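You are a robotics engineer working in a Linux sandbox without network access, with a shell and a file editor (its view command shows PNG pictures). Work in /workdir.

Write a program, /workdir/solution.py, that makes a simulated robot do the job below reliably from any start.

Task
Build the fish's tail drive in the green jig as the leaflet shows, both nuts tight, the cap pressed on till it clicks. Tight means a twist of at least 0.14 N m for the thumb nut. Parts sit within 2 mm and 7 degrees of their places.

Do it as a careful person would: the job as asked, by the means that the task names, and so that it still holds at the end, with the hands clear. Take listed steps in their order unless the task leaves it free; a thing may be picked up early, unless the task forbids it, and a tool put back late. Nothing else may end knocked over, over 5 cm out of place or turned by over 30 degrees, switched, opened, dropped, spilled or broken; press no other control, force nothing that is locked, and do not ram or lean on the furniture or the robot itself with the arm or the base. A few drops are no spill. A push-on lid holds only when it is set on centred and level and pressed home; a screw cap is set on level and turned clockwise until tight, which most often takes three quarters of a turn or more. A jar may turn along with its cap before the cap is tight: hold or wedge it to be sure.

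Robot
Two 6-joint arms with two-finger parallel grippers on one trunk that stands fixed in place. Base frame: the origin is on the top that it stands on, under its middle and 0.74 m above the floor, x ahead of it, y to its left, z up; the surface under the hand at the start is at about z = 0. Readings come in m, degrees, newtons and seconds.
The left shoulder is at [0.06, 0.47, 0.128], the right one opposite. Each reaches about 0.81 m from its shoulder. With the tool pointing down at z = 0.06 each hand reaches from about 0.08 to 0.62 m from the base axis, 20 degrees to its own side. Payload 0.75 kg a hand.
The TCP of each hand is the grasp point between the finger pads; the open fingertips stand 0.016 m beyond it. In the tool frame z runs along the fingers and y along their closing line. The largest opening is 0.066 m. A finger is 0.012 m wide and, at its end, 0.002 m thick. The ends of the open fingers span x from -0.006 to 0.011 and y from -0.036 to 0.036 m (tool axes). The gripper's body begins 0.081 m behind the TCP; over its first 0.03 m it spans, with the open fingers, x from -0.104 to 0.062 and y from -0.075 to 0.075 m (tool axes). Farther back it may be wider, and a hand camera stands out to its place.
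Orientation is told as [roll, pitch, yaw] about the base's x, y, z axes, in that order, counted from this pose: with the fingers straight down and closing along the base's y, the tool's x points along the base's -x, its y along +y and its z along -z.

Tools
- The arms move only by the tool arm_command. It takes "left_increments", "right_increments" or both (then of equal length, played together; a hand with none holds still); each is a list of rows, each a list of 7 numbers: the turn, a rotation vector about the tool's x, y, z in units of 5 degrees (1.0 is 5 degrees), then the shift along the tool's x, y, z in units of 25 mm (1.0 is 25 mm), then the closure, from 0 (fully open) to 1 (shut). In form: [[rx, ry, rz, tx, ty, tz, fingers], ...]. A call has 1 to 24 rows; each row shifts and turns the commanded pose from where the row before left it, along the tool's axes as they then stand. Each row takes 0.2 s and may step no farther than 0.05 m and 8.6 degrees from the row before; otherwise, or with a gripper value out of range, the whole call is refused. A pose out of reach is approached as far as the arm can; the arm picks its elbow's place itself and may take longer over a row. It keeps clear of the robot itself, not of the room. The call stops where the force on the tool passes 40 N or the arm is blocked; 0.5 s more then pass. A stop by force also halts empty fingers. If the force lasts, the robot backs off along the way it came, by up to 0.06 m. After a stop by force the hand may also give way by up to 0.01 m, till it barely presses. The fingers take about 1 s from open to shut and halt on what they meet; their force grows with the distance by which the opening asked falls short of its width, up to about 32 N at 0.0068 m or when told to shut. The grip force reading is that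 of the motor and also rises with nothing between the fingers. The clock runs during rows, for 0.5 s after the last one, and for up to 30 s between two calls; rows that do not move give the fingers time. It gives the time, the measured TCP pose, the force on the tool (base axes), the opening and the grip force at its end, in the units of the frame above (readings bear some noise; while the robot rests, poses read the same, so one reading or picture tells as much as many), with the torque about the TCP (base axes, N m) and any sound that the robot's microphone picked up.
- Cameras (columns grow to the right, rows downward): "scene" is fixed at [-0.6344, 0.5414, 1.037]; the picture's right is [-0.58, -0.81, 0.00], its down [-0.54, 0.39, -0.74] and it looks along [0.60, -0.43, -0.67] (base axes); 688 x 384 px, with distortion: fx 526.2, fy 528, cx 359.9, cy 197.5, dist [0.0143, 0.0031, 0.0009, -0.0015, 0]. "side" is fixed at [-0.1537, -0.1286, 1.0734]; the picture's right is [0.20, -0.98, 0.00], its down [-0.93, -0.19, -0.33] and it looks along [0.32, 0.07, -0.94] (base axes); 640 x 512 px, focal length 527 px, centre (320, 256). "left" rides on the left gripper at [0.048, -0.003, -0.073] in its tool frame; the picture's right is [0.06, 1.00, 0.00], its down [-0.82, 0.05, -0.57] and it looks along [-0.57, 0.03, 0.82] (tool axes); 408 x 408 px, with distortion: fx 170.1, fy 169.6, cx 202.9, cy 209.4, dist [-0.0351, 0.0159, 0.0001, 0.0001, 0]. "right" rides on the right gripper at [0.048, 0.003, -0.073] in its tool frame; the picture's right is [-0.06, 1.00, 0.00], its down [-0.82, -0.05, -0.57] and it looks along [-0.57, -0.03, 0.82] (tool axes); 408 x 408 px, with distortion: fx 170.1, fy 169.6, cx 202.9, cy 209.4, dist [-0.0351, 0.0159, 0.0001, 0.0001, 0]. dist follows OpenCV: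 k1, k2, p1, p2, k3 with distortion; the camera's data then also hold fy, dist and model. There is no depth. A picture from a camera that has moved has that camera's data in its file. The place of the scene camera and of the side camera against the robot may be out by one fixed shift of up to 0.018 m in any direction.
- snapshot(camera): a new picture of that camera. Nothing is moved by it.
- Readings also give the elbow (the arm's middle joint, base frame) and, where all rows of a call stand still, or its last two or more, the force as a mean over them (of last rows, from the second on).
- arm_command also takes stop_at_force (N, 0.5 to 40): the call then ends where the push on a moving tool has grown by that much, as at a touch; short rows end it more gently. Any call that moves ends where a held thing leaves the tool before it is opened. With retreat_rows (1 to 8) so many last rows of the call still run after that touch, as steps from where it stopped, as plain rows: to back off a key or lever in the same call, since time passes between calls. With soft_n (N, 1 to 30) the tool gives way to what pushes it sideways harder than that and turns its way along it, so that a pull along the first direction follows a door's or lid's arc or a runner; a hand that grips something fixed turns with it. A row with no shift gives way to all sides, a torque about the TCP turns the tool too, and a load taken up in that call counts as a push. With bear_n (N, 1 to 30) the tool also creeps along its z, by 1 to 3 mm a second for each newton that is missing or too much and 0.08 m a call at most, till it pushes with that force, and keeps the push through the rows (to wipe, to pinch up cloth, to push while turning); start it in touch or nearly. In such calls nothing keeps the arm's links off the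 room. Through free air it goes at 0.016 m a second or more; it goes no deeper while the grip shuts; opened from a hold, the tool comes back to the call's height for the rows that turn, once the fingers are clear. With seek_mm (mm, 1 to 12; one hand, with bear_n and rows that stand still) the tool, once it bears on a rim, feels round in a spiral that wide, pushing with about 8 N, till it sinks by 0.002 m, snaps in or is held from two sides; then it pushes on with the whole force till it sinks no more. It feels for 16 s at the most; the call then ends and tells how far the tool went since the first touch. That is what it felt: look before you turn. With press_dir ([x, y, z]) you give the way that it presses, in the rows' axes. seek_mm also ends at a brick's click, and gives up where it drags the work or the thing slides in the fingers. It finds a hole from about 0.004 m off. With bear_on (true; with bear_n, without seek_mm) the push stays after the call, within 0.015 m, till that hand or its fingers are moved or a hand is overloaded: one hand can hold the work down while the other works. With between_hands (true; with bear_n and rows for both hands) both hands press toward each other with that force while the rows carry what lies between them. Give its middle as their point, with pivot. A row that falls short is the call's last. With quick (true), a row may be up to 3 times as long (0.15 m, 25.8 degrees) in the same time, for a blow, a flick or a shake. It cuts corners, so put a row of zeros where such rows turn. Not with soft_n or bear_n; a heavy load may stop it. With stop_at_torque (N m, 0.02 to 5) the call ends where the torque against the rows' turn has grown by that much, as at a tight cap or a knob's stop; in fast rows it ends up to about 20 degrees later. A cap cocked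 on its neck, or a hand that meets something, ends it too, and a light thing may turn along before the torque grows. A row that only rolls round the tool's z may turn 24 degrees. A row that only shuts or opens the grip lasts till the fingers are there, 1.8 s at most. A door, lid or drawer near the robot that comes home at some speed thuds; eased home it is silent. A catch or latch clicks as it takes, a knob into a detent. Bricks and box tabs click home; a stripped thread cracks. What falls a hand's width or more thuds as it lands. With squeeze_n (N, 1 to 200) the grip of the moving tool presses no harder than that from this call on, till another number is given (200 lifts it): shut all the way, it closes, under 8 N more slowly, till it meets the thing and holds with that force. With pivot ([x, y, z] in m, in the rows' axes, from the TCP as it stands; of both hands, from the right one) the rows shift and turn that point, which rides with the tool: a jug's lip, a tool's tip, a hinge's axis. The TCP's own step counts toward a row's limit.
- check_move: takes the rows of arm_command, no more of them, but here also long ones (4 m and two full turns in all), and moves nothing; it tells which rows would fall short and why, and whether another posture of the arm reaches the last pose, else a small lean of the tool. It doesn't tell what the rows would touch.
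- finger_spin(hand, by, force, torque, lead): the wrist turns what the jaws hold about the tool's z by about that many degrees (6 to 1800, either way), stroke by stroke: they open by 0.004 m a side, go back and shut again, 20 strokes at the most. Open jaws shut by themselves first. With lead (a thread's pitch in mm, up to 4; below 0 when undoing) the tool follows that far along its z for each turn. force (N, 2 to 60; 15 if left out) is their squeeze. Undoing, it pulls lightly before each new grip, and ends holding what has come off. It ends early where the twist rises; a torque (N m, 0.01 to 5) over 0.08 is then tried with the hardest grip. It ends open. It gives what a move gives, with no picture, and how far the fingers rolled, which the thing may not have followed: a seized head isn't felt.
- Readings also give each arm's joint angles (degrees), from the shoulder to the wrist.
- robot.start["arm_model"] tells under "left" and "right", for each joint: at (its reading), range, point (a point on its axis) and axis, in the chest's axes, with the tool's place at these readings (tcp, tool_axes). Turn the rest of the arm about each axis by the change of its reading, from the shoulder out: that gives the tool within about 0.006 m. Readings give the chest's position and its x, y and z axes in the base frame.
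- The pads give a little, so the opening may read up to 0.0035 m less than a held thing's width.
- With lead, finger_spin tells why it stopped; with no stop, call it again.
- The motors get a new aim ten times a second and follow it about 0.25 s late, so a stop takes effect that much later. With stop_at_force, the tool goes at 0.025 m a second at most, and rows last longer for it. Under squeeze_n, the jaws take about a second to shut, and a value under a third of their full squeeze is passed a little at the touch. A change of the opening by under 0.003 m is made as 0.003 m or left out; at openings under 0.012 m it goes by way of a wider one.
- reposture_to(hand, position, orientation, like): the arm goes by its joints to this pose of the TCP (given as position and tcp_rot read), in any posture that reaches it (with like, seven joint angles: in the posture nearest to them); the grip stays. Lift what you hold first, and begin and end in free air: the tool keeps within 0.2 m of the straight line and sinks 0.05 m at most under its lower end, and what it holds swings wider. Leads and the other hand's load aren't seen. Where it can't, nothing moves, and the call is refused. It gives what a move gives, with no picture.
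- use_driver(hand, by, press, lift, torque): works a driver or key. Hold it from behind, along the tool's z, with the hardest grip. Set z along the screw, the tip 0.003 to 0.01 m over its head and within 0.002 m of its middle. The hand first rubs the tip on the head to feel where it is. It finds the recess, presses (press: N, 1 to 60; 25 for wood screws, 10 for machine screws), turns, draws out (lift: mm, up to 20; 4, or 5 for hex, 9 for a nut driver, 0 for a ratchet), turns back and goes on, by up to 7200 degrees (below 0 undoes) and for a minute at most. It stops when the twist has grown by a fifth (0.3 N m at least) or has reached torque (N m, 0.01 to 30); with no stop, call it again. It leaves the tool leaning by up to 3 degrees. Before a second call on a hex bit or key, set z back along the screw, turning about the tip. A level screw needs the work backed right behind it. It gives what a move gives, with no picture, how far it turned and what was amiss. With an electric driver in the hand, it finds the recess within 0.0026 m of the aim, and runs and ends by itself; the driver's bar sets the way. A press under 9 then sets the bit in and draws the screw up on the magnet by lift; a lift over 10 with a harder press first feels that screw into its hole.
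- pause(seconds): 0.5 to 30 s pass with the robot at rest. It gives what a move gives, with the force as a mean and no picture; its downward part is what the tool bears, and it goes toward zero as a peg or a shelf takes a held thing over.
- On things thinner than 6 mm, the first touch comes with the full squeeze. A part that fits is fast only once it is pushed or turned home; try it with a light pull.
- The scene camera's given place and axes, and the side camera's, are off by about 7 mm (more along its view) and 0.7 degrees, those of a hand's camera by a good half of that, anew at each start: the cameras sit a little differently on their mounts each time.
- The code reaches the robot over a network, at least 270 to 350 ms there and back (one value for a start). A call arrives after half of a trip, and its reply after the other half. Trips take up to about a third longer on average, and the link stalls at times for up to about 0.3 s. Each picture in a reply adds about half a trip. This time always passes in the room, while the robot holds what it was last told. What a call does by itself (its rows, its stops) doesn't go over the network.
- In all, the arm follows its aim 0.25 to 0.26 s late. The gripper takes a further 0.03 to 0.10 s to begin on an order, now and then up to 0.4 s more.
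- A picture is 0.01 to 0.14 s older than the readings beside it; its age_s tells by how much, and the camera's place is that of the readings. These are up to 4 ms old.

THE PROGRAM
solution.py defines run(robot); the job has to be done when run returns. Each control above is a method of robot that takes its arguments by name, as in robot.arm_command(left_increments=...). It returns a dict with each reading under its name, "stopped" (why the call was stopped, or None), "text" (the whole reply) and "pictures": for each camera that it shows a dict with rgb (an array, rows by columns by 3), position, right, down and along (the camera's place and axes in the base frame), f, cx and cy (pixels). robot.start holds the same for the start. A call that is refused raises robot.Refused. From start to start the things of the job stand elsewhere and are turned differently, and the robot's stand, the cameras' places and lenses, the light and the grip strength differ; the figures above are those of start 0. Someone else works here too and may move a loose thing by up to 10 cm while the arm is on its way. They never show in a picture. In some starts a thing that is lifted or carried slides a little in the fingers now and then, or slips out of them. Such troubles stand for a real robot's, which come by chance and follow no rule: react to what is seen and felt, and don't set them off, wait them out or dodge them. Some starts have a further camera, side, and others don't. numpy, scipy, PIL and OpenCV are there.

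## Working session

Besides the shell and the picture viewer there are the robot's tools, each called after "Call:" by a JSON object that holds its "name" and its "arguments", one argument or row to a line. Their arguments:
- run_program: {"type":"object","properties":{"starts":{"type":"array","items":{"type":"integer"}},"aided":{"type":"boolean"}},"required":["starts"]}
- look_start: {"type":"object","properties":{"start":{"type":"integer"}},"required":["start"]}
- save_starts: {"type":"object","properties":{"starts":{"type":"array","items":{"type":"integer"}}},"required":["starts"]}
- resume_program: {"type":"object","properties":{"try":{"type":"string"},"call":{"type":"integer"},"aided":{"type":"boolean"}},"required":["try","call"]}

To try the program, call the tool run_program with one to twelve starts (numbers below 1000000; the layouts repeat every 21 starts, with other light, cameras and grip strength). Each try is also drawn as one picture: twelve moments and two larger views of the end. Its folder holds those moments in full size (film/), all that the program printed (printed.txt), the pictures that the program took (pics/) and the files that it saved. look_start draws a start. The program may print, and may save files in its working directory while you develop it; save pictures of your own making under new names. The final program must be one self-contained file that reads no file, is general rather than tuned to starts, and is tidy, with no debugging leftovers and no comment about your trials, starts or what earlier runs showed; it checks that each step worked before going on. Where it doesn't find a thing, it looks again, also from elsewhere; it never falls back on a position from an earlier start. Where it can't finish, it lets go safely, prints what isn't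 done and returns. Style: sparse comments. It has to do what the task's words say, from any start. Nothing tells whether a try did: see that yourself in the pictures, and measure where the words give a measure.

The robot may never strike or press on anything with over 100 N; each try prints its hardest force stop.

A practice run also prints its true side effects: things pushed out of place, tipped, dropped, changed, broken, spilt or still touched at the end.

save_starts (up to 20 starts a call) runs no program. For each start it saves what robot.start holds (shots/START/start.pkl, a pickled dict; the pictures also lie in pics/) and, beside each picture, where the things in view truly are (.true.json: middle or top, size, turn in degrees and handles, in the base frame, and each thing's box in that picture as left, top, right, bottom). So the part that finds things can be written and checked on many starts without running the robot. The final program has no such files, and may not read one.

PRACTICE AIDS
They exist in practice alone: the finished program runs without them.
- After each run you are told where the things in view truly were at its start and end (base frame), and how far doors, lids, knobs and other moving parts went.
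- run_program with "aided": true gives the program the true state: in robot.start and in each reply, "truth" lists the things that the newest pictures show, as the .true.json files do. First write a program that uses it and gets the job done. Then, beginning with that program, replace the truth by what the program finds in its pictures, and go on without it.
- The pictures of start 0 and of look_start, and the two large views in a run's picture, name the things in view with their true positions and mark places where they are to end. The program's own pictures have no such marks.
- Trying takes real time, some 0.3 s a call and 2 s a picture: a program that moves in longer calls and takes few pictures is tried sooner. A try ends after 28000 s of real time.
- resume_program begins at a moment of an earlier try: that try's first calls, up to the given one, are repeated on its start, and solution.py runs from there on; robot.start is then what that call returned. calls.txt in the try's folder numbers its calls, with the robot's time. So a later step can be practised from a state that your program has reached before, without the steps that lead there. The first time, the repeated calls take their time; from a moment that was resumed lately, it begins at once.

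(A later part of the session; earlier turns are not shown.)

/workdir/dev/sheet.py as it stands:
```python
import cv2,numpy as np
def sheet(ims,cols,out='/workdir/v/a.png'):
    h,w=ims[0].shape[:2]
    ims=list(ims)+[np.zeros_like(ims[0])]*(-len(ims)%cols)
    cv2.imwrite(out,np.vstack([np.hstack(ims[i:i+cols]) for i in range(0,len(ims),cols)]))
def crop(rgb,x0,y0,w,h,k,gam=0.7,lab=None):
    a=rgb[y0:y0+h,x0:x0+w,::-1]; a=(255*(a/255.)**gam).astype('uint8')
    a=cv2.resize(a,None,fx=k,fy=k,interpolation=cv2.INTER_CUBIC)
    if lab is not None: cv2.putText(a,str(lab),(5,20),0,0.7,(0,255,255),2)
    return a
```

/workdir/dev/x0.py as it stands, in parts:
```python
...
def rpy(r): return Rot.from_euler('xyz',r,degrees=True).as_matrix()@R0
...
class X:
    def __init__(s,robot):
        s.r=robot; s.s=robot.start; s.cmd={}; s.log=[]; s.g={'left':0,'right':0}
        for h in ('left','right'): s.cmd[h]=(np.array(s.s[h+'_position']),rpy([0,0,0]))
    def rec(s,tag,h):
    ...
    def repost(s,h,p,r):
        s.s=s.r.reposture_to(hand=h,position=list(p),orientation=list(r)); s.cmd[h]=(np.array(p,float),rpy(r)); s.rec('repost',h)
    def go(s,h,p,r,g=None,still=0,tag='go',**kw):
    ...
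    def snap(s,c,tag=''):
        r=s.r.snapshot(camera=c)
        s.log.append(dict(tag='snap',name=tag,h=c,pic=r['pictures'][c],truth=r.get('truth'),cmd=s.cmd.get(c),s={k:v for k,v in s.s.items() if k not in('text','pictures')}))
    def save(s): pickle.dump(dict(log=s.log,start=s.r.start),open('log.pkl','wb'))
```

Call:
{"name": "run_program", "arguments": {
  "starts": [1,15],
  "aided": true
}}

```text
start 1: the program ran to its end; ended at 69 s after 46 calls; force stops 0; side effects: none; picture: runs/008_start1/film.png
truly, at the start (base frame, m): drive chassis middle [0.229, 0.339, 0.024], turned 146.0 degrees; drive motor middle [0.005, 0.16, 0.008], turned 12.0 degrees; crown gear middle [0.259, 0.222, 0.008], turned -55.0 degrees; middle gear middle [0.203, 0.192, 0.008], turned -95.0 degrees; sector gear middle [0.234, 0.087, 0.017], turned -70.0 degrees; gear bridge middle [0.038, -0.235, 0.015], turned -104.0 degrees; fin arm middle [0.201, -0.144, 0.011], turned 87.0 degrees; tail fin middle [0.279, -0.271, 0.095], turned 0.0 degrees; thumb nut middle [0.246, -0.021, 0.008], turned -5.0 degrees; thumb nut middle [0.111, -0.34, 0.008], turned 176.0 degrees; shaft cap middle [0.319, -0.03, 0.007], turned -48.0 degrees; leaflet middle [0.483, 0.177, 0.133], turned -79.0 degrees; fin stand middle [0.279, -0.271, 0.012], turned -90.0 degrees; bridge rest middle [0.037, -0.237, 0.006], turned -104.0 degrees
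truly, at the end (base frame, m): drive chassis middle [0.229, 0.339, 0.024], turned 146.0 degrees; drive motor middle [0.005, 0.16, 0.008], turned 12.0 degrees; crown gear middle [0.259, 0.222, 0.008], turned -55.0 degrees; middle gear middle [0.203, 0.192, 0.008], turned -95.0 degrees; sector gear middle [0.234, 0.087, 0.017], turned -70.0 degrees; gear bridge middle [0.038, -0.235, 0.015], turned -104.0 degrees; fin arm middle [0.201, -0.144, 0.011], turned 87.0 degrees; tail fin middle [0.279, -0.271, 0.095], turned 0.0 degrees; thumb nut middle [0.246, -0.021, 0.008], turned -5.0 degrees; thumb nut middle [0.111, -0.34, 0.008], turned 176.0 degrees; shaft cap middle [0.319, -0.03, 0.007], turned -48.0 degrees; leaflet middle [0.483, 0.177, 0.133], turned -79.0 degrees; fin stand middle [0.279, -0.271, 0.012], turned -90.0 degrees; bridge rest middle [0.037, -0.237, 0.006], turned -104.0 degrees
STOP right [0.3, -0.03, 0.3] ['row 6 (row 6: joint 5 at its end (1 is at the shoulder); short by 0.025 m and 0.0 degrees)']

start 15: the program ran to its end; ended at 54 s after 39 calls; force stops 0; side effects: none; picture: runs/008_start15/film.png
truly, at the start (base frame, m): drive chassis middle [0.173, 0.26, 0.024], turned 105.0 degrees; drive motor middle [0.24, -0.059, 0.008], turned -85.0 degrees; crown gear middle [0.106, 0.126, 0.008], turned 156.0 degrees; middle gear middle [0.049, 0.09, 0.008], turned -156.0 degrees; sector gear middle [0.315, -0.115, 0.017], turned 40.0 degrees; gear bridge middle [0.065, -0.27, 0.015], turned -71.0 degrees; fin arm middle [0.316, 0.022, 0.011], turned -148.0 degrees; tail fin middle [0.314, -0.432, 0.017], turned 28.0 degrees; thumb nut middle [0.186, -0.195, 0.008], turned 21.0 degrees; thumb nut middle [0.318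, -0.217, 0.008], turned 78.0 degrees; shaft cap middle [0.411, -0.366, 0.007], turned 89.0 degrees; leaflet middle [0.49, -0.037, 0.133], turned -87.0 degrees; fin stand middle [0.317, -0.355, 0.012], turned -50.0 degrees; bridge rest middle [0.066, -0.272, 0.006], turned -71.0 degrees
truly, at the end (base frame, m): drive chassis middle [0.173, 0.26, 0.024], turned 105.0 degrees; drive motor middle [0.24, -0.059, 0.008], turned -85.0 degrees; crown gear middle [0.106, 0.126, 0.008], turned 156.0 degrees; middle gear middle [0.049, 0.09, 0.008], turned -156.0 degrees; sector gear middle [0.315, -0.115, 0.017], turned 40.0 degrees; gear bridge middle [0.065, -0.27, 0.015], turned -71.0 degrees; fin arm middle [0.316, 0.022, 0.011], turned -148.0 degrees; tail fin middle [0.314, -0.432, 0.017], turned 28.0 degrees; thumb nut middle [0.186, -0.195, 0.008], turned 21.0 degrees; thumb nut middle [0.318, -0.217, 0.008], turned 78.0 degrees; shaft cap middle [0.411, -0.366, 0.007], turned 89.0 degrees; bridge rest middle [0.066, -0.272, 0.006], turned -71.0 degrees; fin stand middle [0.317, -0.355, 0.012], turned -50.0 degrees; leaflet middle [0.49, -0.037, 0.133], turned -87.0 degrees
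```

```bash
cd /workdir; ls runs; cat runs/00[89]*/printed.txt; python3 -c "
import sys,glob; sys.path.insert(0,'dev')
from sheet import *; import pickle
S=[]
for f in sorted(glob.glob('runs/00[89]*/log.pkl')):
    S+=[l for l in pickle.load(open(f,'rb'))['log'] if l['tag']=='snap']
print([(i,l['name']) for i,l in enumerate(S)])
sheet([crop(l['pic']['rgb'],154,115,100,100,3.0,0.7,i) if i<7 else crop(l['pic']['rgb'],54,0,300,300,1,0.7,i) for i,l in enumerate(S)],6)
"
```

```text
003_start2
004_start4
005_start4
006_start4
007_start4
008_start1
008_start15
STOP right [0.3, -0.03, 0.3] ['row 6 (row 6: joint 5 at its end (1 is at the shoulder); short by 0.025 m and 0.0 degrees)']
[(0, 'middle gear'), (1, 'middle gear'), (2, 'middle gear'), (3, 'middle gear'), (4, 'shaft cap'), (5, 'shaft cap'), (6, 'shaft cap'), (7, 'tail fin'), (8, 'tail fin'), (9, 'tail fin'), (10, 'tail fin'), (11, 'tail fin'), (12, 'tail fin'), (13, 'tail fin'), (14, 'tail fin'), (15, 'fin stand'), (16, 'fin stand'), (17, 'fin stand'), (18, 'fin stand'), (19, 'fin stand'), (20, 'fin stand'), (21, 'tail fin'), (22, 'tail fin'), (23, 'tail fin'), (24, 'gear bridge'), (25, 'gear bridge'), (26, 'gear bridge'), (27, 'gear bridge'), (28, 'gear bridge')]
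```

View /workdir/v/a.png

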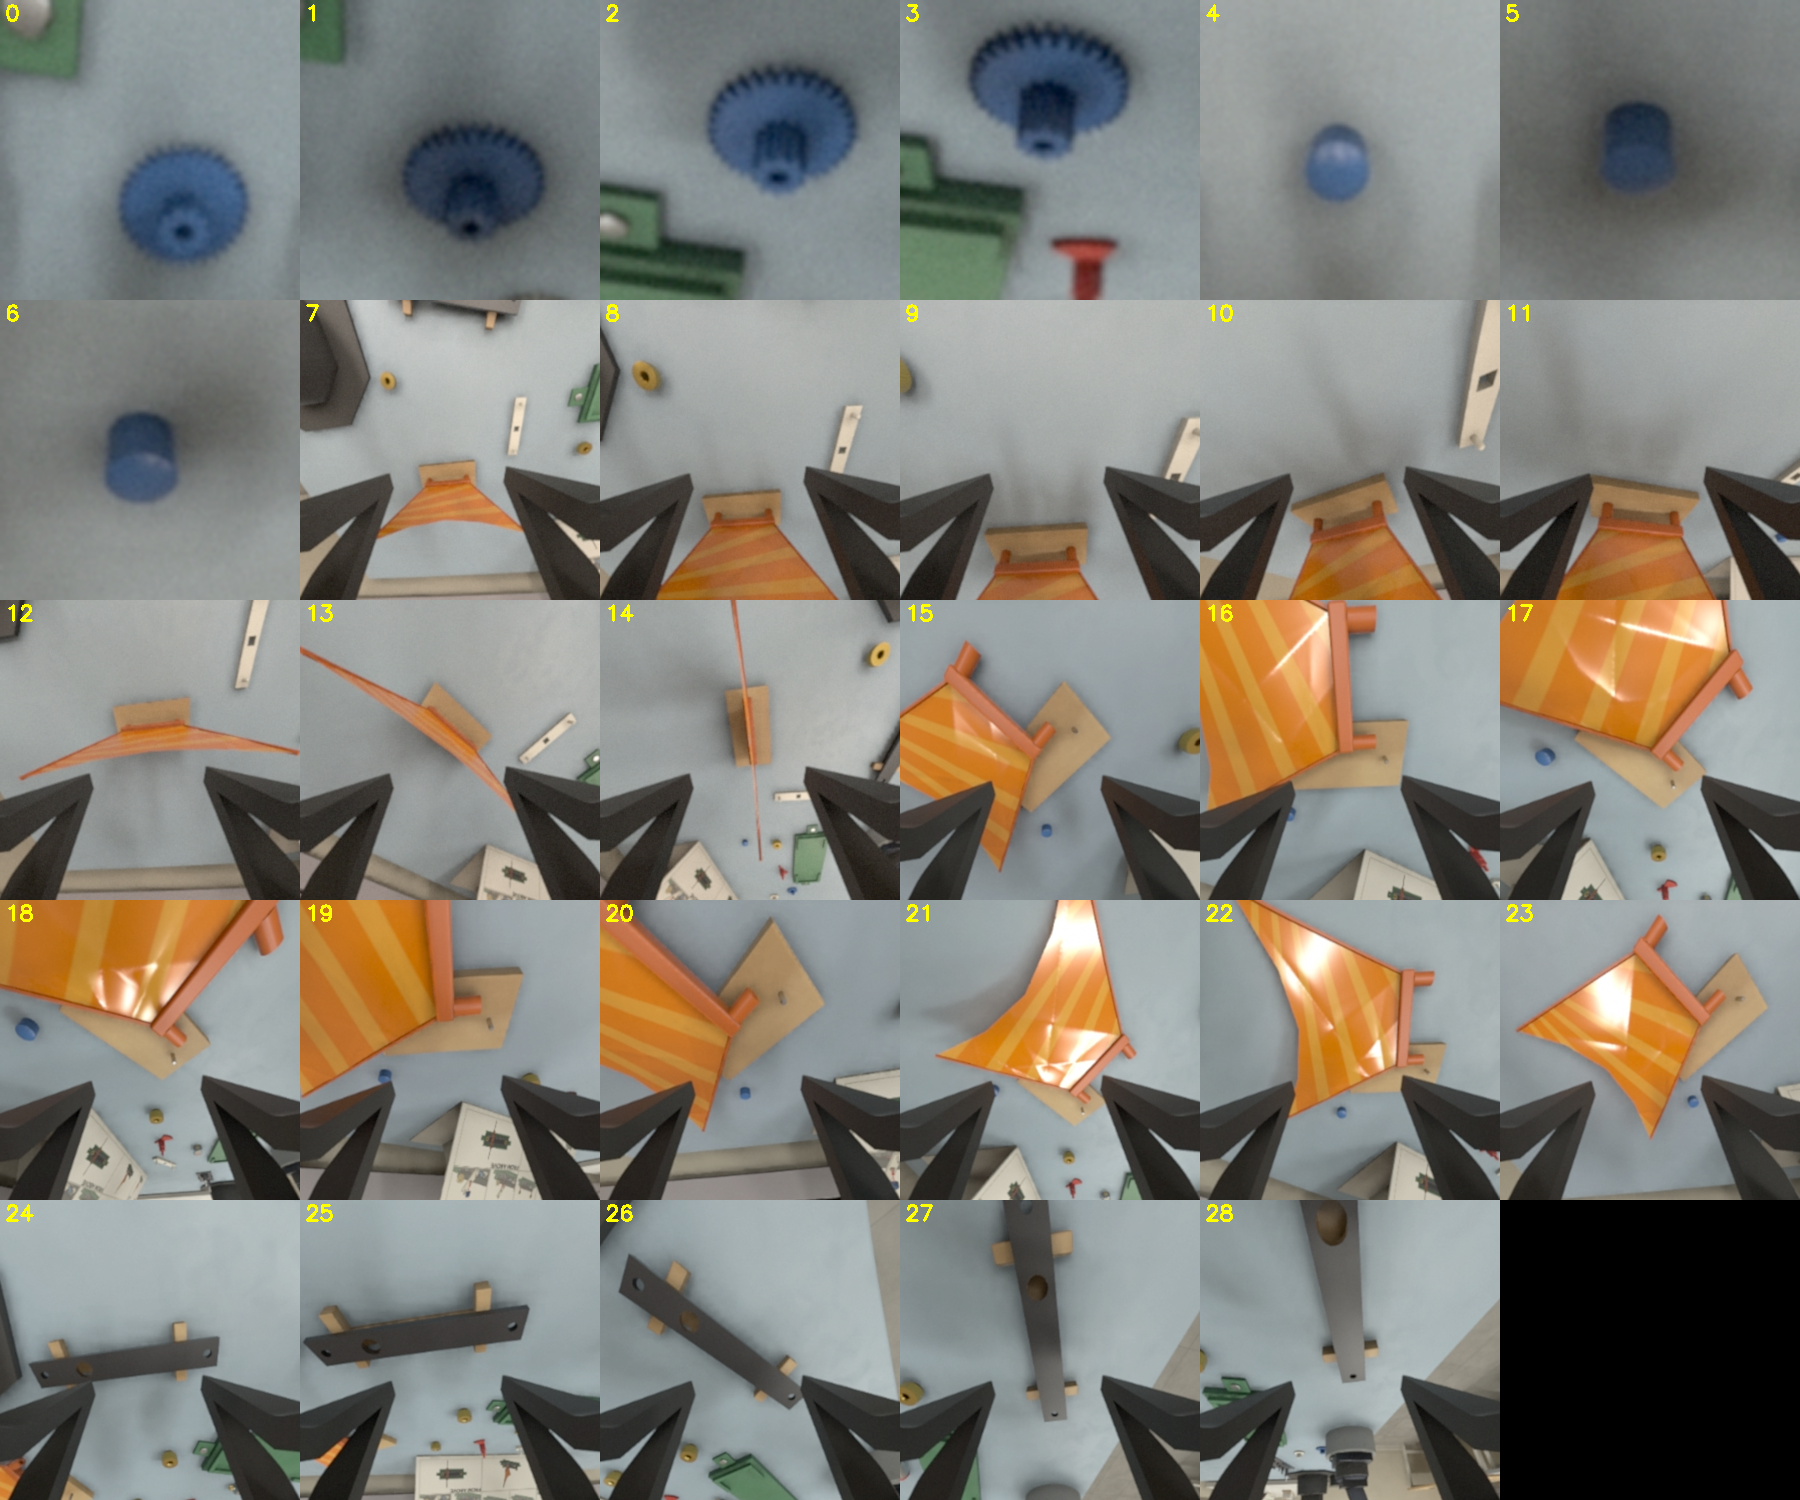

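```bash
mkdir -p /workdir/src; cd /workdir; cat > src/a_geom.py <<'E'
"""Builds the fish's tail drive in the green jig.

Every part is located by fitting a rendered model to pictures of the hand cameras. The same
fits calibrate the arms, and tell after each step whether the part has gone home.
"""
import cv2
import numpy as np
from scipy import sparse
from scipy.spatial.transform import Rotation

MM = 0.001
DEG = np.pi / 180
DOWN = np.diag([-1.0, 1.0, -1.0])
UP = np.array([0.0, 0.0, 1.0])


# ---------------------------------------------------------------- geometry

def turn(v):
    return cv2.Rodrigues(np.asarray(v, float))[0]


def turn_vector(R):
    return Rotation.from_matrix(R).as_rotvec()


def spin(angle):
    return turn([0, 0, angle])


def pose(R=None, p=(0, 0, 0)):
    T = np.eye(4)
    if R is not None:
        T[:3, :3] = R
    T[:3, 3] = p
    return T


def shift(x=0.0, y=0.0, z=0.0):
    return pose(None, (x, y, z))


def flat(x, y, z, yaw):
    return pose(spin(yaw), (x, y, z))


def inv(T):
    return pose(T[:3, :3].T, -T[:3, :3].T @ T[:3, 3])


def twist(v):
    return pose(turn(v[3:6]), v[:3])


def untwist(T):
    return np.r_[T[:3, 3], turn_vector(T[:3, :3])]


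def apply(T, points):
    return np.asarray(points, float) @ T[:3, :3].T + T[:3, 3]


def yaw_of(T):
    return np.arctan2(T[1, 0] - T[0, 1], T[0, 0] + T[1, 1])


def tilt_of(T):
    return np.arccos(np.clip(T[2, 2], -1, 1))


def wrap(angle, period=2 * np.pi):
    return (angle + period / 2) % period - period / 2


def norm(v):
    return float(np.linalg.norm(v))


def jacobian(function, x, step=1e-6):
    base = function(x)
    return base, np.stack([(function(x + step * e) - base) / step for e in np.eye(len(x))], -1)
E
cat > src/b_mesh.py <<'E'


# ---------------------------------------------------------------- meshes (sizes in mm)

class Mesh:
    """Quads, each with shading terms whose colours are fitted to the picture."""

    def __init__(self):
        self.faces, self.terms = [], []

    def quad(self, group, corners, smooth=False):
        v = np.array(corners, float)
        n = np.cross(v[2] - v[0], v[3] - v[1])
        if norm(n) < 1e-9:
            return
        n /= norm(n)
        if smooth and abs(n[2]) < 0.95:
            terms = {(group, 'side'): 1.0, (group, 'x'): n[0], (group, 'y'): n[1]}
        else:
            terms = {(group, *np.round(n * 1.4).astype(int).tolist()): 1.0}
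        self.faces.append(v * MM)
        self.terms.append(terms)

    def band(self, group, lower, upper, smooth=False):
        for i in range(len(lower)):
            j = (i + 1) % len(lower)
            self.quad(group, [lower[i], lower[j], upper[j], upper[i]], smooth)

    def lid(self, group, loop):
        for i in range(1, len(loop) - 1, 2):
            self.quad(group, [loop[0], loop[i], loop[i + 1], loop[min(i + 2, len(loop) - 1)]])

    def loft(self, group, loops, smooth=False):
        for lower, upper in zip(loops, loops[1:]):
            self.band(group, lower, upper, smooth)
        self.lid(group, loops[-1])
        self.lid(group, loops[0][::-1])

    def box(self, group, x0, x1, y0, y1, z0, z1):
        (x0, x1), (y0, y1) = sorted((x0, x1)), sorted((y0, y1))
        outline = [(x0, y0), (x1, y0), (x1, y1), (x0, y1)]
        self.loft(group, [lift(outline, z0), lift(outline, z1)])

    def lathe(self, group, x, y, profile, n=16):
        self.loft(group, [lift(circle(r, n, x, y), z) for r, z in profile], True)

    def ring(self, group, outer, inner, z0, z1, smooth=True, walls=True):
        if walls:
            self.band(group, lift(outer, z0), lift(outer, z1), smooth)
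        self.band(group, lift(outer, z1), lift(inner, z1))
        self.band(group + ' bore', lift(inner, z1), lift(inner, z0), smooth)
        self.band(group, lift(inner, z0), lift(outer, z0))

    def finish(self):
        self.faces = np.array(self.faces)
        self.keys = list(dict.fromkeys(k for terms in self.terms for k in terms))
        self.shading = np.array([[terms.get(k, 0.0) for k in self.keys] for terms in self.terms], np.float32)
        corners = self.faces.reshape(-1, 3)
        self.low, self.high = corners.min(0), corners.max(0)
        self.points = np.unique(corners.round(4), axis=0)
        return self


def lift(outline, z):
    return np.c_[np.asarray(outline, float), np.full(len(outline), float(z))]


def circle(r, n, x=0.0, y=0.0):
    a = np.arange(n) * 2 * np.pi / n
    r = r / np.cos(np.pi / n) ** (2 / 3)
    return np.c_[x + r * np.cos(a), y + r * np.sin(a)]


def toothed(root, tip, teeth, first=0, count=None):
    steps = np.arange(first, first + (count or teeth))[:, None] + [-0.32, -0.15, 0.15, 0.32]
    a = steps.ravel() * 2 * np.pi / teeth
    return np.tile([root, tip, tip, root], len(steps))[:, None] * np.c_[np.cos(a), np.sin(a)]


def shrunk(outline, r):
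    return r * outline / np.linalg.norm(outline, axis=1)[:, None]
E
cat > src/d_fit.py <<'E'


# ---------------------------------------------------------------- rendering and model fitting

class View:
    """An undistorted picture."""

    def __init__(self, picture, blur=0.7):
        self.f, self.cx, self.cy = (float(picture[k]) for k in ('f', 'cx', 'cy'))
        rgb = np.asarray(picture['rgb'])[:, :, :3].astype(np.float32)
        self.h, self.w = rgb.shape[:2]
        ideal = np.array([[self.f, 0, self.cx], [0, self.f, self.cy], [0, 0, 1]])
        real = ideal.copy()
        real[1, 1] = picture.get('fy', self.f)
        maps = cv2.initUndistortRectifyMap(real, np.asarray(picture.get('dist', np.zeros(5)), float), None,
                                           ideal, (self.w, self.h), cv2.CV_32FC1)
        self.rgb = cv2.remap(rgb, *maps, cv2.INTER_CUBIC, borderMode=cv2.BORDER_REPLICATE)
        axes = np.array([picture['right'], picture['down'], picture['along']], float).T
        u, _, vt = np.linalg.svd(axes)
        self.given = pose(u @ vt, picture['position'])
        self.blur = blur

    def project(self, points):
        points = np.asarray(points, float)
        return points[..., :2] / np.maximum(points[..., 2:], 1e-3) * self.f + [self.cx, self.cy]

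    def ray(self, u, v):
        return np.array([(u - self.cx) / self.f, (v - self.cy) / self.f, 1.0])

    def window(self, points, margin):
        points = points[points[:, 2] > 0.01]
        if not len(points):
            return None
        uv = self.project(points)
        x0, y0 = np.maximum(np.floor(uv.min(0) - margin), 0).astype(int)
        x1, y1 = np.minimum(np.ceil(uv.max(0) + margin), [self.w, self.h]).astype(int)
        return (x0, y0, x1 - x0, y1 - y0) if min(x1 - x0, y1 - y0) > 4 else None


def spread(counts):
    owner = np.repeat(np.arange(len(counts)), counts)
    return owner, np.arange(len(owner)) - np.repeat(np.cumsum(counts) - counts, counts)


def raster(view, quads, window, fine):
    """Index of the nearest quad (0 for none, else index + 1) and inverse depth, at `fine` samples a pixel."""
    w, h = int(window[2] * fine), int(window[3] * fine)
    step = 1 / (fine * view.f)
    x0 = (window[0] - 0.5 - view.cx) / view.f + step / 2
    y0 = (window[1] - 0.5 - view.cy) / view.f + step / 2
    normal = np.cross(quads[:, 2] - quads[:, 0], quads[:, 3] - quads[:, 1])
    offset = (normal * quads[:, 0]).sum(1)
    shown = np.flatnonzero((offset < -1e-13) & (quads[:, :, 2].max(1) > 0.005))
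    q, plane = quads[shown], normal[shown] / offset[shown, None]
    rows = (q[:, :, 1] / np.maximum(q[:, :, 2], 1e-6) - y0) / step
    behind = q[:, :, 2].min(1) < 0.001
    top = np.where(behind, 0, np.ceil(rows.min(1)).clip(0, h)).astype(int)
    end = np.where(behind, h, (np.floor(rows.max(1)) + 1).clip(0, h)).astype(int)
    face, row = spread(np.maximum(end - top, 0))
    row += top[face]
    y = y0 + row * step
    edges = np.cross(np.roll(q, -1, 1), q)[face]
    a, rest = edges[:, :, 0], edges[:, :, 1] * y[:, None] + edges[:, :, 2]
    a = np.where(np.abs(a) < 1e-20, 1e-20, a)
    bound = np.where(np.abs(edges).sum(2) > 0, (-rest / a - x0) / step, -1.0)
    left = np.ceil(np.where(a > 0, bound, -1).max(1)).clip(0, w).astype(int)
    right = (np.floor(np.where(a < 0, bound, w).min(1)) + 1).clip(0, w).astype(int)
    counts = np.maximum(right - left, 0)
    run = np.arange(counts.sum()) - np.repeat(np.cumsum(counts) - counts, counts)
    near = plane[face, 0] * (x0 + left * step) + plane[face, 1] * y + plane[face, 2]
    start = (np.clip(near * 2 ** 24, 0, 2 ** 40).astype(np.int64) << 14) + shown[face] + 1
    slope = np.clip(plane[face, 0] * step * 2 ** 24, -2 ** 30, 2 ** 30).astype(np.int64) << 14
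    buffer = np.zeros(w * h, np.int64)
    np.maximum.at(buffer, np.repeat(row * w + left, counts) + run,
                  np.repeat(start, counts) + np.repeat(slope, counts) * run)
    buffer = buffer.reshape(h, w)
    return (buffer & 0x3FFF).astype(np.int32), (buffer >> 14).astype(np.float32) / 2 ** 24


def smooth(image, sigma):
    if sigma < 0.2:
        return image
    return cv2.GaussianBlur(image, (0, 0), sigma, borderType=cv2.BORDER_REPLICATE).reshape(image.shape)


class Match:
    """Compares the edges of rendered bodies, each a (mesh, pose in the camera), with a picture."""

    def __init__(self, view, bodies, window, scale=1, fine=3):
        self.view, self.bodies, self.scale, self.fine = view, bodies, scale, fine
        x0, y0 = window[:2]
        self.w, self.h = w, h = max(window[2] // scale, 1), max(window[3] // scale, 1)
        self.window = (x0, y0, w * scale, h * scale)
        quads = np.concatenate([apply(T, mesh.faces) for mesh, T in bodies])
        self.index, self.nearness = raster(view, quads, self.window, fine / scale + 1e-9)
        self.owner = np.r_[-1, np.repeat(np.arange(len(bodies)), [len(mesh.faces) for mesh, _ in bodies])]
        self.shading = sparse.block_diag([np.zeros((1, 1))] + [m.shading for m, _ in bodies], 'csr', np.float32)
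        self.picture = cv2.resize(view.rgb[y0:y0 + h * scale, x0:x0 + w * scale], (w, h),
                                  interpolation=cv2.INTER_AREA)
        self.sigma = np.hypot(view.blur / scale, 0.5)
        self.edges = self.find_edges()
        marks = np.zeros(h * w, np.uint8)
        for edge in self.edges:
            marks[edge[0]] = 1
        self.used = np.flatnonzero(cv2.dilate(marks.reshape(h, w), np.ones((5, 5), np.uint8)))
        self.solve_colours()

    def find_edges(self):
        found = []
        for axis, (dy, dx) in enumerate(((0, 1), (1, 0))):
            rows, cols = self.index.shape
            y, x = np.nonzero(self.index[:rows - dy, :cols - dx] != self.index[dy:, dx:])
            a, b = self.index[y, x], self.index[y + dy, x + dx]
            na, nb = self.nearness[y, x], self.nearness[y + dy, x + dx]
            owner = self.owner[np.where(na > nb, a, b)]
            u = (x + 0.5 + dx / 2) * self.scale / self.fine + self.window[0] - 0.5
            v = (y + 0.5 + dy / 2) * self.scale / self.fine + self.window[1] - 0.5
            cell = y // self.fine * self.w + x // self.fine
            across = (x + dx) // self.fine + (y + dy) // self.fine * self.w
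            found.append((cell, across, a, b, owner, (u - self.view.cx) / self.view.f,
                          (v - self.view.cy) / self.view.f, np.maximum(na, nb), axis))
        return found

    def band_pass(self, image, sigma):
        low = smooth(image, sigma)
        return (low - smooth(low, 1.6)).reshape(self.w * self.h, -1)[self.used]

    def coverage(self):
        n = self.fine
        by_pixel = self.index.reshape(self.h, n, self.w, n).transpose(0, 2, 1, 3).ravel()
        return sparse.csr_matrix((np.full(len(by_pixel), 1 / n ** 2, np.float32), by_pixel,
                                  np.arange(0, len(by_pixel) + 1, n * n)), (self.w * self.h, len(self.owner)))

    def solve_colours(self):
        self.seen = self.band_pass(self.picture, 0.5)
        self.colours = np.zeros((len(self.owner), 3), np.float32)
        self.error, self.weight, self.noise = self.seen, np.ones(len(self.used), np.float32), 1.0
        self.cover = self.coverage()
        terms = (self.cover @ self.shading).tocsc()
        present = np.flatnonzero(np.diff(terms.indptr))
        if not len(present) or len(self.used) < 20:
            return
        basis = self.band_pass(terms[:, present].toarray(order='C').reshape(self.h, self.w, -1), self.sigma)
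        for _ in range(3):
            weighted = basis.T * self.weight
            solution = np.linalg.solve(weighted @ basis + 0.01 * np.eye(len(present)), weighted @ self.seen)
            self.error = self.seen - basis @ solution.astype(np.float32)
            power = (self.error ** 2).mean(1)
            self.noise = max(float(np.sqrt(np.median(power))) * 1.3, 0.15)
            local = np.zeros(self.h * self.w, np.float32)
            local[self.used] = power
            local = smooth(local.reshape(self.h, self.w), 1.2).ravel()[self.used]
            self.weight = 1 / (1 + local / (2 * self.noise) ** 2)
        self.colours = (self.shading[:, present] @ solution).astype(np.float32)

    def slopes(self, body):
        """Change of the band-passed rendering with a twist of that body in the camera frame."""
        total = np.zeros((self.h * self.w, 18), np.float32)
        for cell, across, a, b, owner, x, y, near, axis in self.edges:
            k = np.flatnonzero(owner == body)
            x, y, near, zero = x[k], y[k], near[k], np.zeros(len(k))
            flow = ([near, zero, -x * near, -x * y, 1 + x * x, -y] if axis == 0 else
                    [zero, near, -y * near, -1 - y * y, x * y, x])
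            jump = (self.colours[a[k]] - self.colours[b[k]]) * (self.view.f / self.scale / self.fine / 2)
            change = (jump[:, :, None] * np.stack(flow, 1)[:, None, :]).reshape(-1, 18).astype(np.float32)
            both = sparse.csc_matrix((np.ones(2 * len(k), np.float32), np.c_[cell[k], across[k]].ravel(),
                                      np.arange(0, 2 * len(k) + 1, 2)), (self.h * self.w, len(k)))
            total += both @ change
        return self.band_pass(total.reshape(self.h, self.w, 18), self.sigma).reshape(-1, 6)

    def mask(self, body):
        return (self.cover @ (self.owner == body).astype(np.float32)).reshape(self.h, self.w)

    def gain(self):
        """Edge energy that the rendering explains."""
        return float((self.seen ** 2).sum() - (self.error ** 2).sum())

    def share(self, body):
        """Part of the edge energy along that body's edges that the rendering explains."""
        near = np.zeros(self.h * self.w, np.float32)
        for edge in self.edges:
            near[edge[0][edge[4] == body]] = 1
        near = cv2.dilate(near.reshape(self.h, self.w), np.ones((3, 3), np.uint8)).ravel()[self.used]
        return float(1 - (near @ (self.error ** 2).sum(1) + 1) / (near @ (self.seen ** 2).sum(1) + 1))


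class Shot:
    """A view, the meshes in it, and their poses in the camera as a function of the unknowns."""

    def __init__(self, view, meshes, poses, framed=(0,), limit=None):
        self.view, self.meshes, self.poses, self.framed, self.limit = view, meshes, poses, framed, limit

    def match(self, x, scale=1, window=None):
        placed = self.poses(x)
        window = window or self.frame(x, scale)
        if window is None:
            return None
        fine = 4 if window[2] * window[3] < 12000 * scale ** 2 else 3
        return Match(self.view, list(zip(self.meshes, placed)), window, scale, fine)

    def frame(self, x, scale=1):
        placed = self.poses(x)
        points = np.concatenate([apply(placed[i], self.meshes[i].points) for i in self.framed])
        window = self.view.window(points, 5 * scale + 2)
        if window and self.limit:
            x0, y0 = np.maximum(window[:2], self.limit[:2])
            x1, y1 = np.minimum(np.add(window[:2], window[2:]), np.add(self.limit[:2], self.limit[2:]))
            window = (x0, y0, x1 - x0, y1 - y0) if min(x1 - x0, y1 - y0) > 4 else None
        return window

    def equations(self, x, scale):
        self.last = match = self.match(x, scale)
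        if match is None or len(match.used) < 20:
            return 0.0, 0.0
        placed = self.poses(x)
        moved = [self.poses(x + 1e-6 * e) for e in np.eye(len(x))]
        J = np.zeros((3 * len(match.used), len(x)), np.float32)
        for body, T in enumerate(placed):
            D = np.array([m[body] @ inv(T) - np.eye(4) for m in moved]) / 1e-6
            chain = np.stack([D[:, 0, 3], D[:, 1, 3], D[:, 2, 3], D[:, 2, 1], D[:, 0, 2], D[:, 1, 0]])
            if np.abs(chain).max() > 1e-4:
                J += match.slopes(body) @ chain.astype(np.float32)
        # Neighbouring pixels and the three colours are far from independent.
        weighted = J.T * (np.repeat(match.weight, 3) / (match.noise ** 2 * 40))
        return (weighted @ J).astype(float), (weighted @ match.error.ravel()).astype(float)


def fit(shots, sigma, start=None, scales=(2, 1), rounds=8):
    """Gauss-Newton for unknowns with a prior of zero and the given spread; gives them and their information."""
    sigma = np.asarray(sigma, float)
    prior = np.diag(sigma ** -2.0) if sigma.ndim == 1 else np.linalg.inv(sigma)
    x = np.zeros(len(sigma)) if start is None else np.array(start, float)
    H = np.zeros_like(prior)
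    for scale in scales:
        for _ in range(rounds):
            parts = [shot.equations(x, scale) for shot in shots]
            H = sum(p[0] for p in parts) + np.zeros_like(prior)
            step = np.linalg.solve(H + prior, sum(p[1] for p in parts) - prior @ x)
            x = x + 1.2 * step
            if step @ (H + prior) @ step < (0.5 if scale == scales[-1] else 3.0):
                break
    return x, H
E
cat > dev/models0.py <<'E'
# parametric models for offline measurement
def jig_mesh(L=94,W=39,H=8,wx=80.6,wy=26.6,t=5,wh=13,wl=56,tl=116,tw=12,th=4,sx=106,sr=4.5,sh=5.5):
    m=Mesh()
    m.box('plate',-L,L,-W,W,0,H)
    for s in (-1,1):
        m.box('wall%d'%s,s*wx,s*(wx+t),-wy-t,wy+t,H,wh)
        for k in (-1,1): m.box('wall%d'%s,s*wl,s*wx,k*wy,k*(wy+t),H,wh)
        m.box('tab%d'%s,s*L,s*tl,-tw,tw,0,th)
        m.lathe('screw%d'%s,s*sx,0,[(sr,th),(sr,sh)])
    return m.finish()
def chassis_mesh(L=80,W=26,H=3,rl=31,rt=3,rh=12,px=71,pr=6,ph=29,sr=3,sh=47,c1=-9,c2=8,c3=33,p1r=1.5,p1h=12,b2r=3.5,b2h=10,p2h=19,b3r=3.8,b3h=16,p3h=25,
                 qx=45,qy=8,qr=1.7,qh=20,m0=-57.5,m1=-26,my=10.6,mt=2.5,mh=12,ml=6,mh2=9,gy=5):
    m=Mesh()
    m.box('plate',-L,L,-W,W,0,H)
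    for k in (-1,1):
        m.box('rail%d'%k,-rl,rl,k*W,k*(W-rt),H,rh)
        m.lathe('post%d'%k,k*px,0,[(pr,H),(pr,ph)])
        m.lathe('stud%d'%k,k*px,0,[(sr,ph),(sr,sh-1.2),(sr-1,sh)])
        m.lathe('stop',qx,k*qy,[(qr,H),(qr,qh)],12)
        m.box('side',m0,m0+ml,k*my,k*(my+mt),H,mh2)
        m.box('side',m1-ml,m1,k*my,k*(my+mt),H,mh2)
        m.box('front',m1,m1+mt,k*gy,k*(my+mt),H,mh)
    m.box('back',m0-mt,m0,-my-mt,my+mt,H,mh)
    m.lathe('boss2',c2,0,[(b2r,H),(b2r,b2h)])
    m.lathe('boss3',c3,0,[(b3r,H),(b3r,b3h)])
    for i,(c,a,b) in enumerate(((c1,H,p1h),(c2,b2h,p2h),(c3,b3h,p3h))):
        m.lathe('pin%d'%i,c,0,[(p1r,a),(p1r,b-0.8),(p1r-0.6,b)],12)
    return m.finish()
E
cat > dev/lib.py <<'E'
import glob,pickle,sys,time,inspect
sys.path.insert(0,'/workdir/dev')
from sheet import *
for _f in sorted(glob.glob('/workdir/src/*.py')): exec(compile(open(_f).read(),_f,'exec'))
np.set_printoptions(precision=2,suppress=True,linewidth=200)
def snaps(run): return [l for l in pickle.load(open(glob.glob('/workdir/runs/%s*/log.pkl'%run)[0],'rb'))['log'] if l['tag']=='snap']
def truth_pose(l,name,near=None):
    c=[t for t in l['truth'] if t['name']==name]
    if near is not None: c.sort(key=lambda t:norm(np.array(t['centre'][:2])-near))
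    t=c[0]; return flat(t['centre'][0],t['centre'][1],t['foot_top_z'][0],t['yaw']*DEG)
def overlay(view,bodies,window,k=4,gam=0.6,lab=None,alpha=0.6):
    x0,y0,w,h=window
    a=crop(view.rgb.clip(0,255),x0,y0,w,h,k,gam,lab)
    quads=np.concatenate([apply(T,m.faces) for m,T in bodies])
    idx,_=raster(view,quads,window,k)
    labs=np.r_[0,np.concatenate([1+1000*i+np.argmax(m.shading>0.999,1) for i,(m,T) in enumerate(bodies)])][idx]
    e=np.zeros(idx.shape,bool); e[:,:-1]|=labs[:,:-1]!=labs[:,1:]; e[:-1]|=labs[:-1]!=labs[1:]
    a[e]=(a[e]*(1-alpha)+alpha*np.array([0,255,255])).astype('uint8')
    return a
E
cat > dev/t1.py <<'E'
exec(open('/workdir/dev/lib.py').read()); exec(open('/workdir/dev/models0.py').read())
S=snaps('004')[:6]+snaps('007')[11:16]
m=chassis_mesh(); out=[]
for l in S:
    v=View(l['pic']); T0=inv(v.given)@truth_pose(l,'drive chassis')
    sh=Shot(v,[m],lambda x:[T0@twist(x)])
    t=time.time()
    x,H=fit([sh],[.01]*3+[.1]*3,scales=(6,4,2,1))
    print(x[:3]*1000,x[3:]/DEG,sh.last.share(0),sh.last.noise,np.sqrt(np.diag(np.linalg.inv(H)))*1000,time.time()-t)
    out.append(overlay(v,[(m,T0@twist(x))],(44,20,320,220),3))
sheet([out[i] for i in (1,3,7,9)],2)
E
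python3 dev/t1.py
```

```text
[-0.62  1.12  0.41] [-1.74 -6.38 -2.39] 0.19061040878295898 2.0122016072273254 [0.17 0.08 0.26 6.54 5.89 1.82] 0.496051549911499
[-9.1  -0.26 -0.51] [-0.87  3.71 -4.29] 0.5074957609176636 2.8952586889266967 [0.09 0.04 0.16 4.48 3.13 0.86] 0.3822009563446045
[-1.27 -0.13  3.67] [ 0.14 -2.21 -2.66] 0.14091020822525024 2.3553945541381838 [0.16 0.16 0.3  4.8  7.46 2.14] 0.3581984043121338
[-8.   -0.96 -0.27] [-1.09  1.05 -4.45] 0.4715823531150818 3.8116522789001466 [0.06 0.04 0.1  1.67 2.24 0.69] 0.32555723190307617
[-3.39  0.52 -0.18] [-0.76  1.38 -4.39] 0.20801520347595215 3.3952593564987184 [0.11 0.06 0.19 4.35 3.87 1.13] 0.47492527961730957
[-6.15  2.49 -0.24] [-0.46  1.77 -4.47] 0.48359495401382446 3.6409043550491336 [0.06 0.04 0.15 3.17 2.61 0.82] 0.23560452461242676
[-6.32  0.22 -1.01] [-0.92  1.47 -4.48] 0.3738839626312256 3.279630970954895 [0.08 0.05 0.14 2.57 3.09 1.13] 0.2461860179901123
[-2.23  0.48  1.62] [ 1.6   2.12 -4.22] 0.16760432720184326 1.6810675024986268 [0.15 0.22 0.3  6.05 7.74 4.11] 0.5387923717498779
[-3.7   8.09 -1.53] [ 7.23  4.64 -3.25] 0.2616387605667114 2.305026149749756 [0.08 0.07 0.15 3.22 2.52 1.17] 0.6758401393890381
[-4.05 -0.59 -5.36] [ 0.36  3.56 -4.  ] 0.31925684213638306 2.4883145689964294 [0.05 0.05 0.12 2.77 1.84 0.92] 0.6218700408935547
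[-3.61 -4.89 -2.01] [ 0.11  1.52 -5.04] 0.48445671796798706 3.529206371307373 [0.09 0.03 0.1  3.71 2.01 0.84] 0.2627904415130615
```

View /workdir/v/a.png

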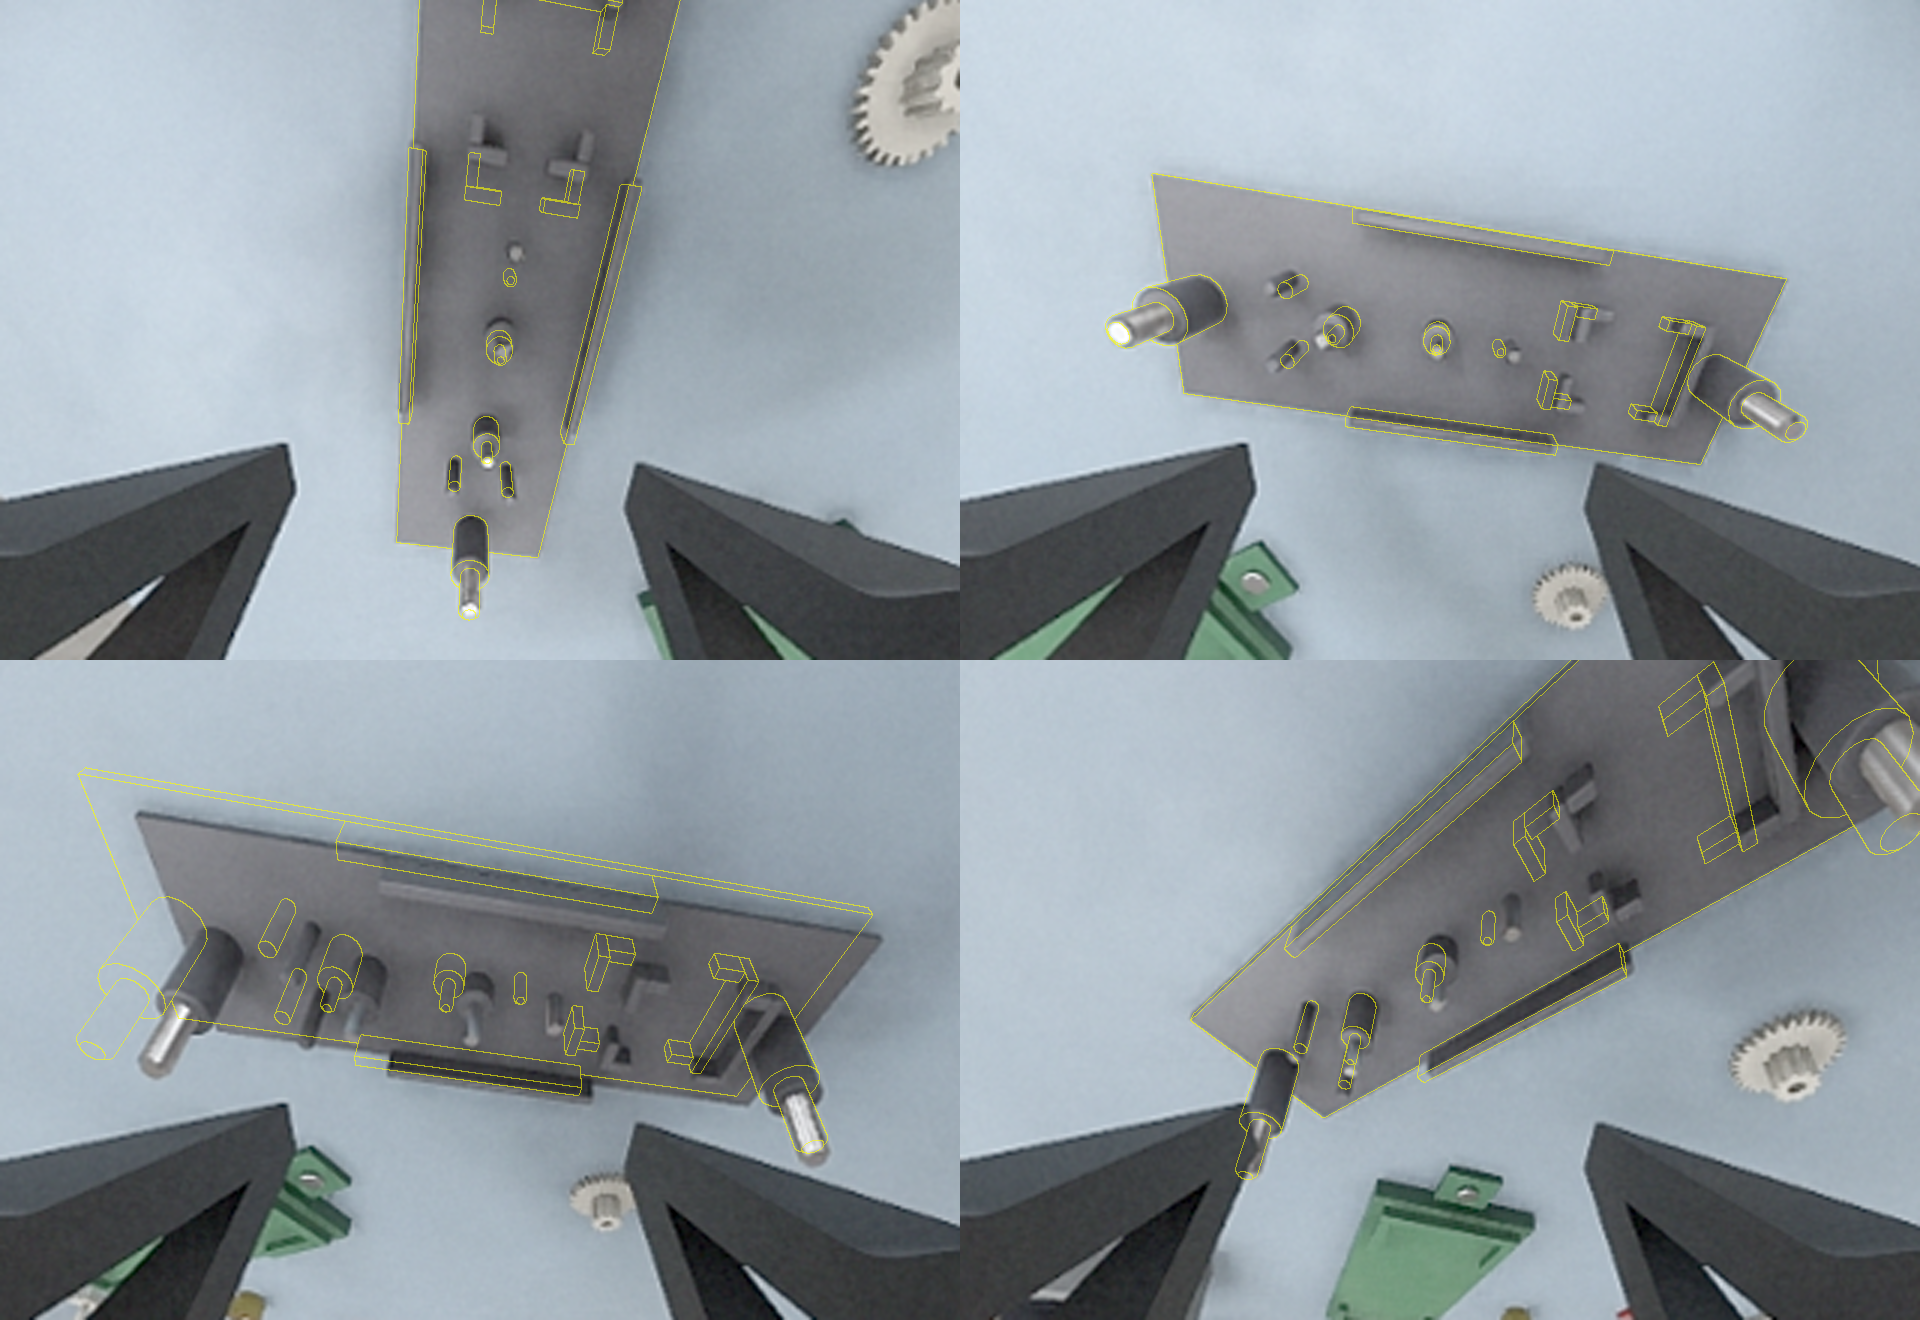

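```bash
cd /workdir; cat > solution.py <<'E'
import sys; sys.path.insert(0,'/workdir/dev')
from x0 import *
def run(robot):
    x=X(robot)
    x.repost('right',[0.33,-0.2,0.27],[0,0,0])
    x.repost('left',[0.25,0.2,0.25],[0,0,0])
    for h,p in (('left',[0.35,0.5,0.06]),('right',[0.4,-0.5,0.06])):
        x.go(h,[p[0],p[1],0.27],[0,0,0])
        x.go(h,p,rpy([0,0,0])@Rot.from_rotvec([0,20,0],degrees=True).as_matrix())
        for g in (0,0.35,0.65,0.85,1):
            x.go(h,*x.cmd[h],g=g,still=4); x.snap(h,'fingers'); print(h,g,x.s[h+'_finger_gap'],x.s[h+'_gripper_force'])
    x.go('left',[0.35,0.5,0.25],[0,0,0],g=0.5)
    x.go('right',[0.4,-0.5,0.25],[0,0,0],g=0.5)
    x.go('left',[0.2,0.05,0.12],[0,0,0])
    x.go('right',[0.2,-0.15,0.25],[0,0,90])
    x.go('right',[0.2,-0.1,0.15],rpy([0,0,90])@Rot.from_rotvec([0,-30,0],degrees=True).as_matrix())
    for yw in (0,90,-90):
        x.go('left',[0.2,0.05,0.12],[0,0,yw]); x.snap('right','other')
    x.save()
E
```

```text
(no output)
```

Call:
{"name": "run_program", "arguments": {
  "starts": [4],
  "aided": true
}}

```text
start 4: the program ran to its end; ended at 66 s after 38 calls; force stops 0; side effects: none; picture: runs/009_start4/film.png
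truly, at the start (base frame, m): drive chassis middle [0.125, 0.258, 0.024], turned -125.0 degrees; drive motor middle [0.349, 0.408, 0.008], turned 70.0 degrees; crown gear middle [0.225, 0.255, 0.008], turned 63.0 degrees; middle gear middle [0.216, 0.433, 0.008], turned 66.0 degrees; sector gear middle [0.338, 0.046, 0.017], turned -20.0 degrees; gear bridge middle [0.03, -0.198, 0.015], turned -123.0 degrees; fin arm middle [0.247, -0.109, 0.011], turned 71.0 degrees; tail fin middle [0.19, -0.265, 0.095], turned 29.0 degrees; thumb nut middle [0.254, 0.013, 0.008], turned -12.0 degrees; thumb nut middle [0.33, -0.194, 0.008], turned -132.0 degrees; shaft cap middle [0.068, -0.343, 0.007], turned 45.0 degrees; leaflet middle [0.494, 0.081, 0.133], turned -95.0 degrees; fin stand middle [0.19, -0.265, 0.012], turned -61.0 degrees; bridge rest middle [0.029, -0.2, 0.006], turned -123.0 degrees
truly, at the end (base frame, m): drive chassis middle [0.125, 0.258, 0.024], turned -125.0 degrees; drive motor middle [0.349, 0.408, 0.008], turned 70.0 degrees; crown gear middle [0.225, 0.255, 0.008], turned 63.0 degrees; middle gear middle [0.216, 0.433, 0.008], turned 66.0 degrees; sector gear middle [0.338, 0.046, 0.017], turned -20.0 degrees; gear bridge middle [0.03, -0.198, 0.015], turned -123.0 degrees; fin arm middle [0.247, -0.109, 0.011], turned 71.0 degrees; tail fin middle [0.19, -0.265, 0.095], turned 29.0 degrees; thumb nut middle [0.254, 0.013, 0.008], turned -12.0 degrees; thumb nut middle [0.33, -0.194, 0.008], turned -132.0 degrees; shaft cap middle [0.068, -0.343, 0.007], turned 45.0 degrees; fin stand middle [0.19, -0.265, 0.012], turned -61.0 degrees; bridge rest middle [0.029, -0.2, 0.006], turned -123.0 degrees; leaflet middle [0.494, 0.081, 0.133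], turned -95.0 degrees
left 0 0.066 0.1
left 0.35 0.043 0.1
left 0.65 0.023 0.0
left 0.85 0.0101 0.1
left 1 0.0 17.9
right 0 0.066 0.0
right 0.35 0.043 0.1
right 0.65 0.023 0.0
right 0.85 0.0101 0.0
right 1 0.0 16.8
```

```bash
cd /workdir; cat > dev/t2.py <<'E'
exec(open('/workdir/dev/lib.py').read())
S=snaps('009')
o=[]
for i in (0,2,4,10,11,12):
    a=crop(View(S[i]['pic']).rgb.clip(0,255),0,0 if i>9 else 128,408,280,1.6,0.5,i)
    if i<9:
        for t in range(0,408,50):
            cv2.line(a,(int(t*1.6),0),(int(t*1.6),8),(0,0,255)); cv2.putText(a,str(t),(int(t*1.6),20),0,0.4,(0,0,255))
            y=int((t-128)*1.6); cv2.line(a,(0,y),(8,y),(0,0,255)); cv2.putText(a,str(t),(8,y),0,0.4,(0,0,255))
    o.append(a)
sheet(o,3)
E
python3 dev/t2.py
```

```text
(no output)
```

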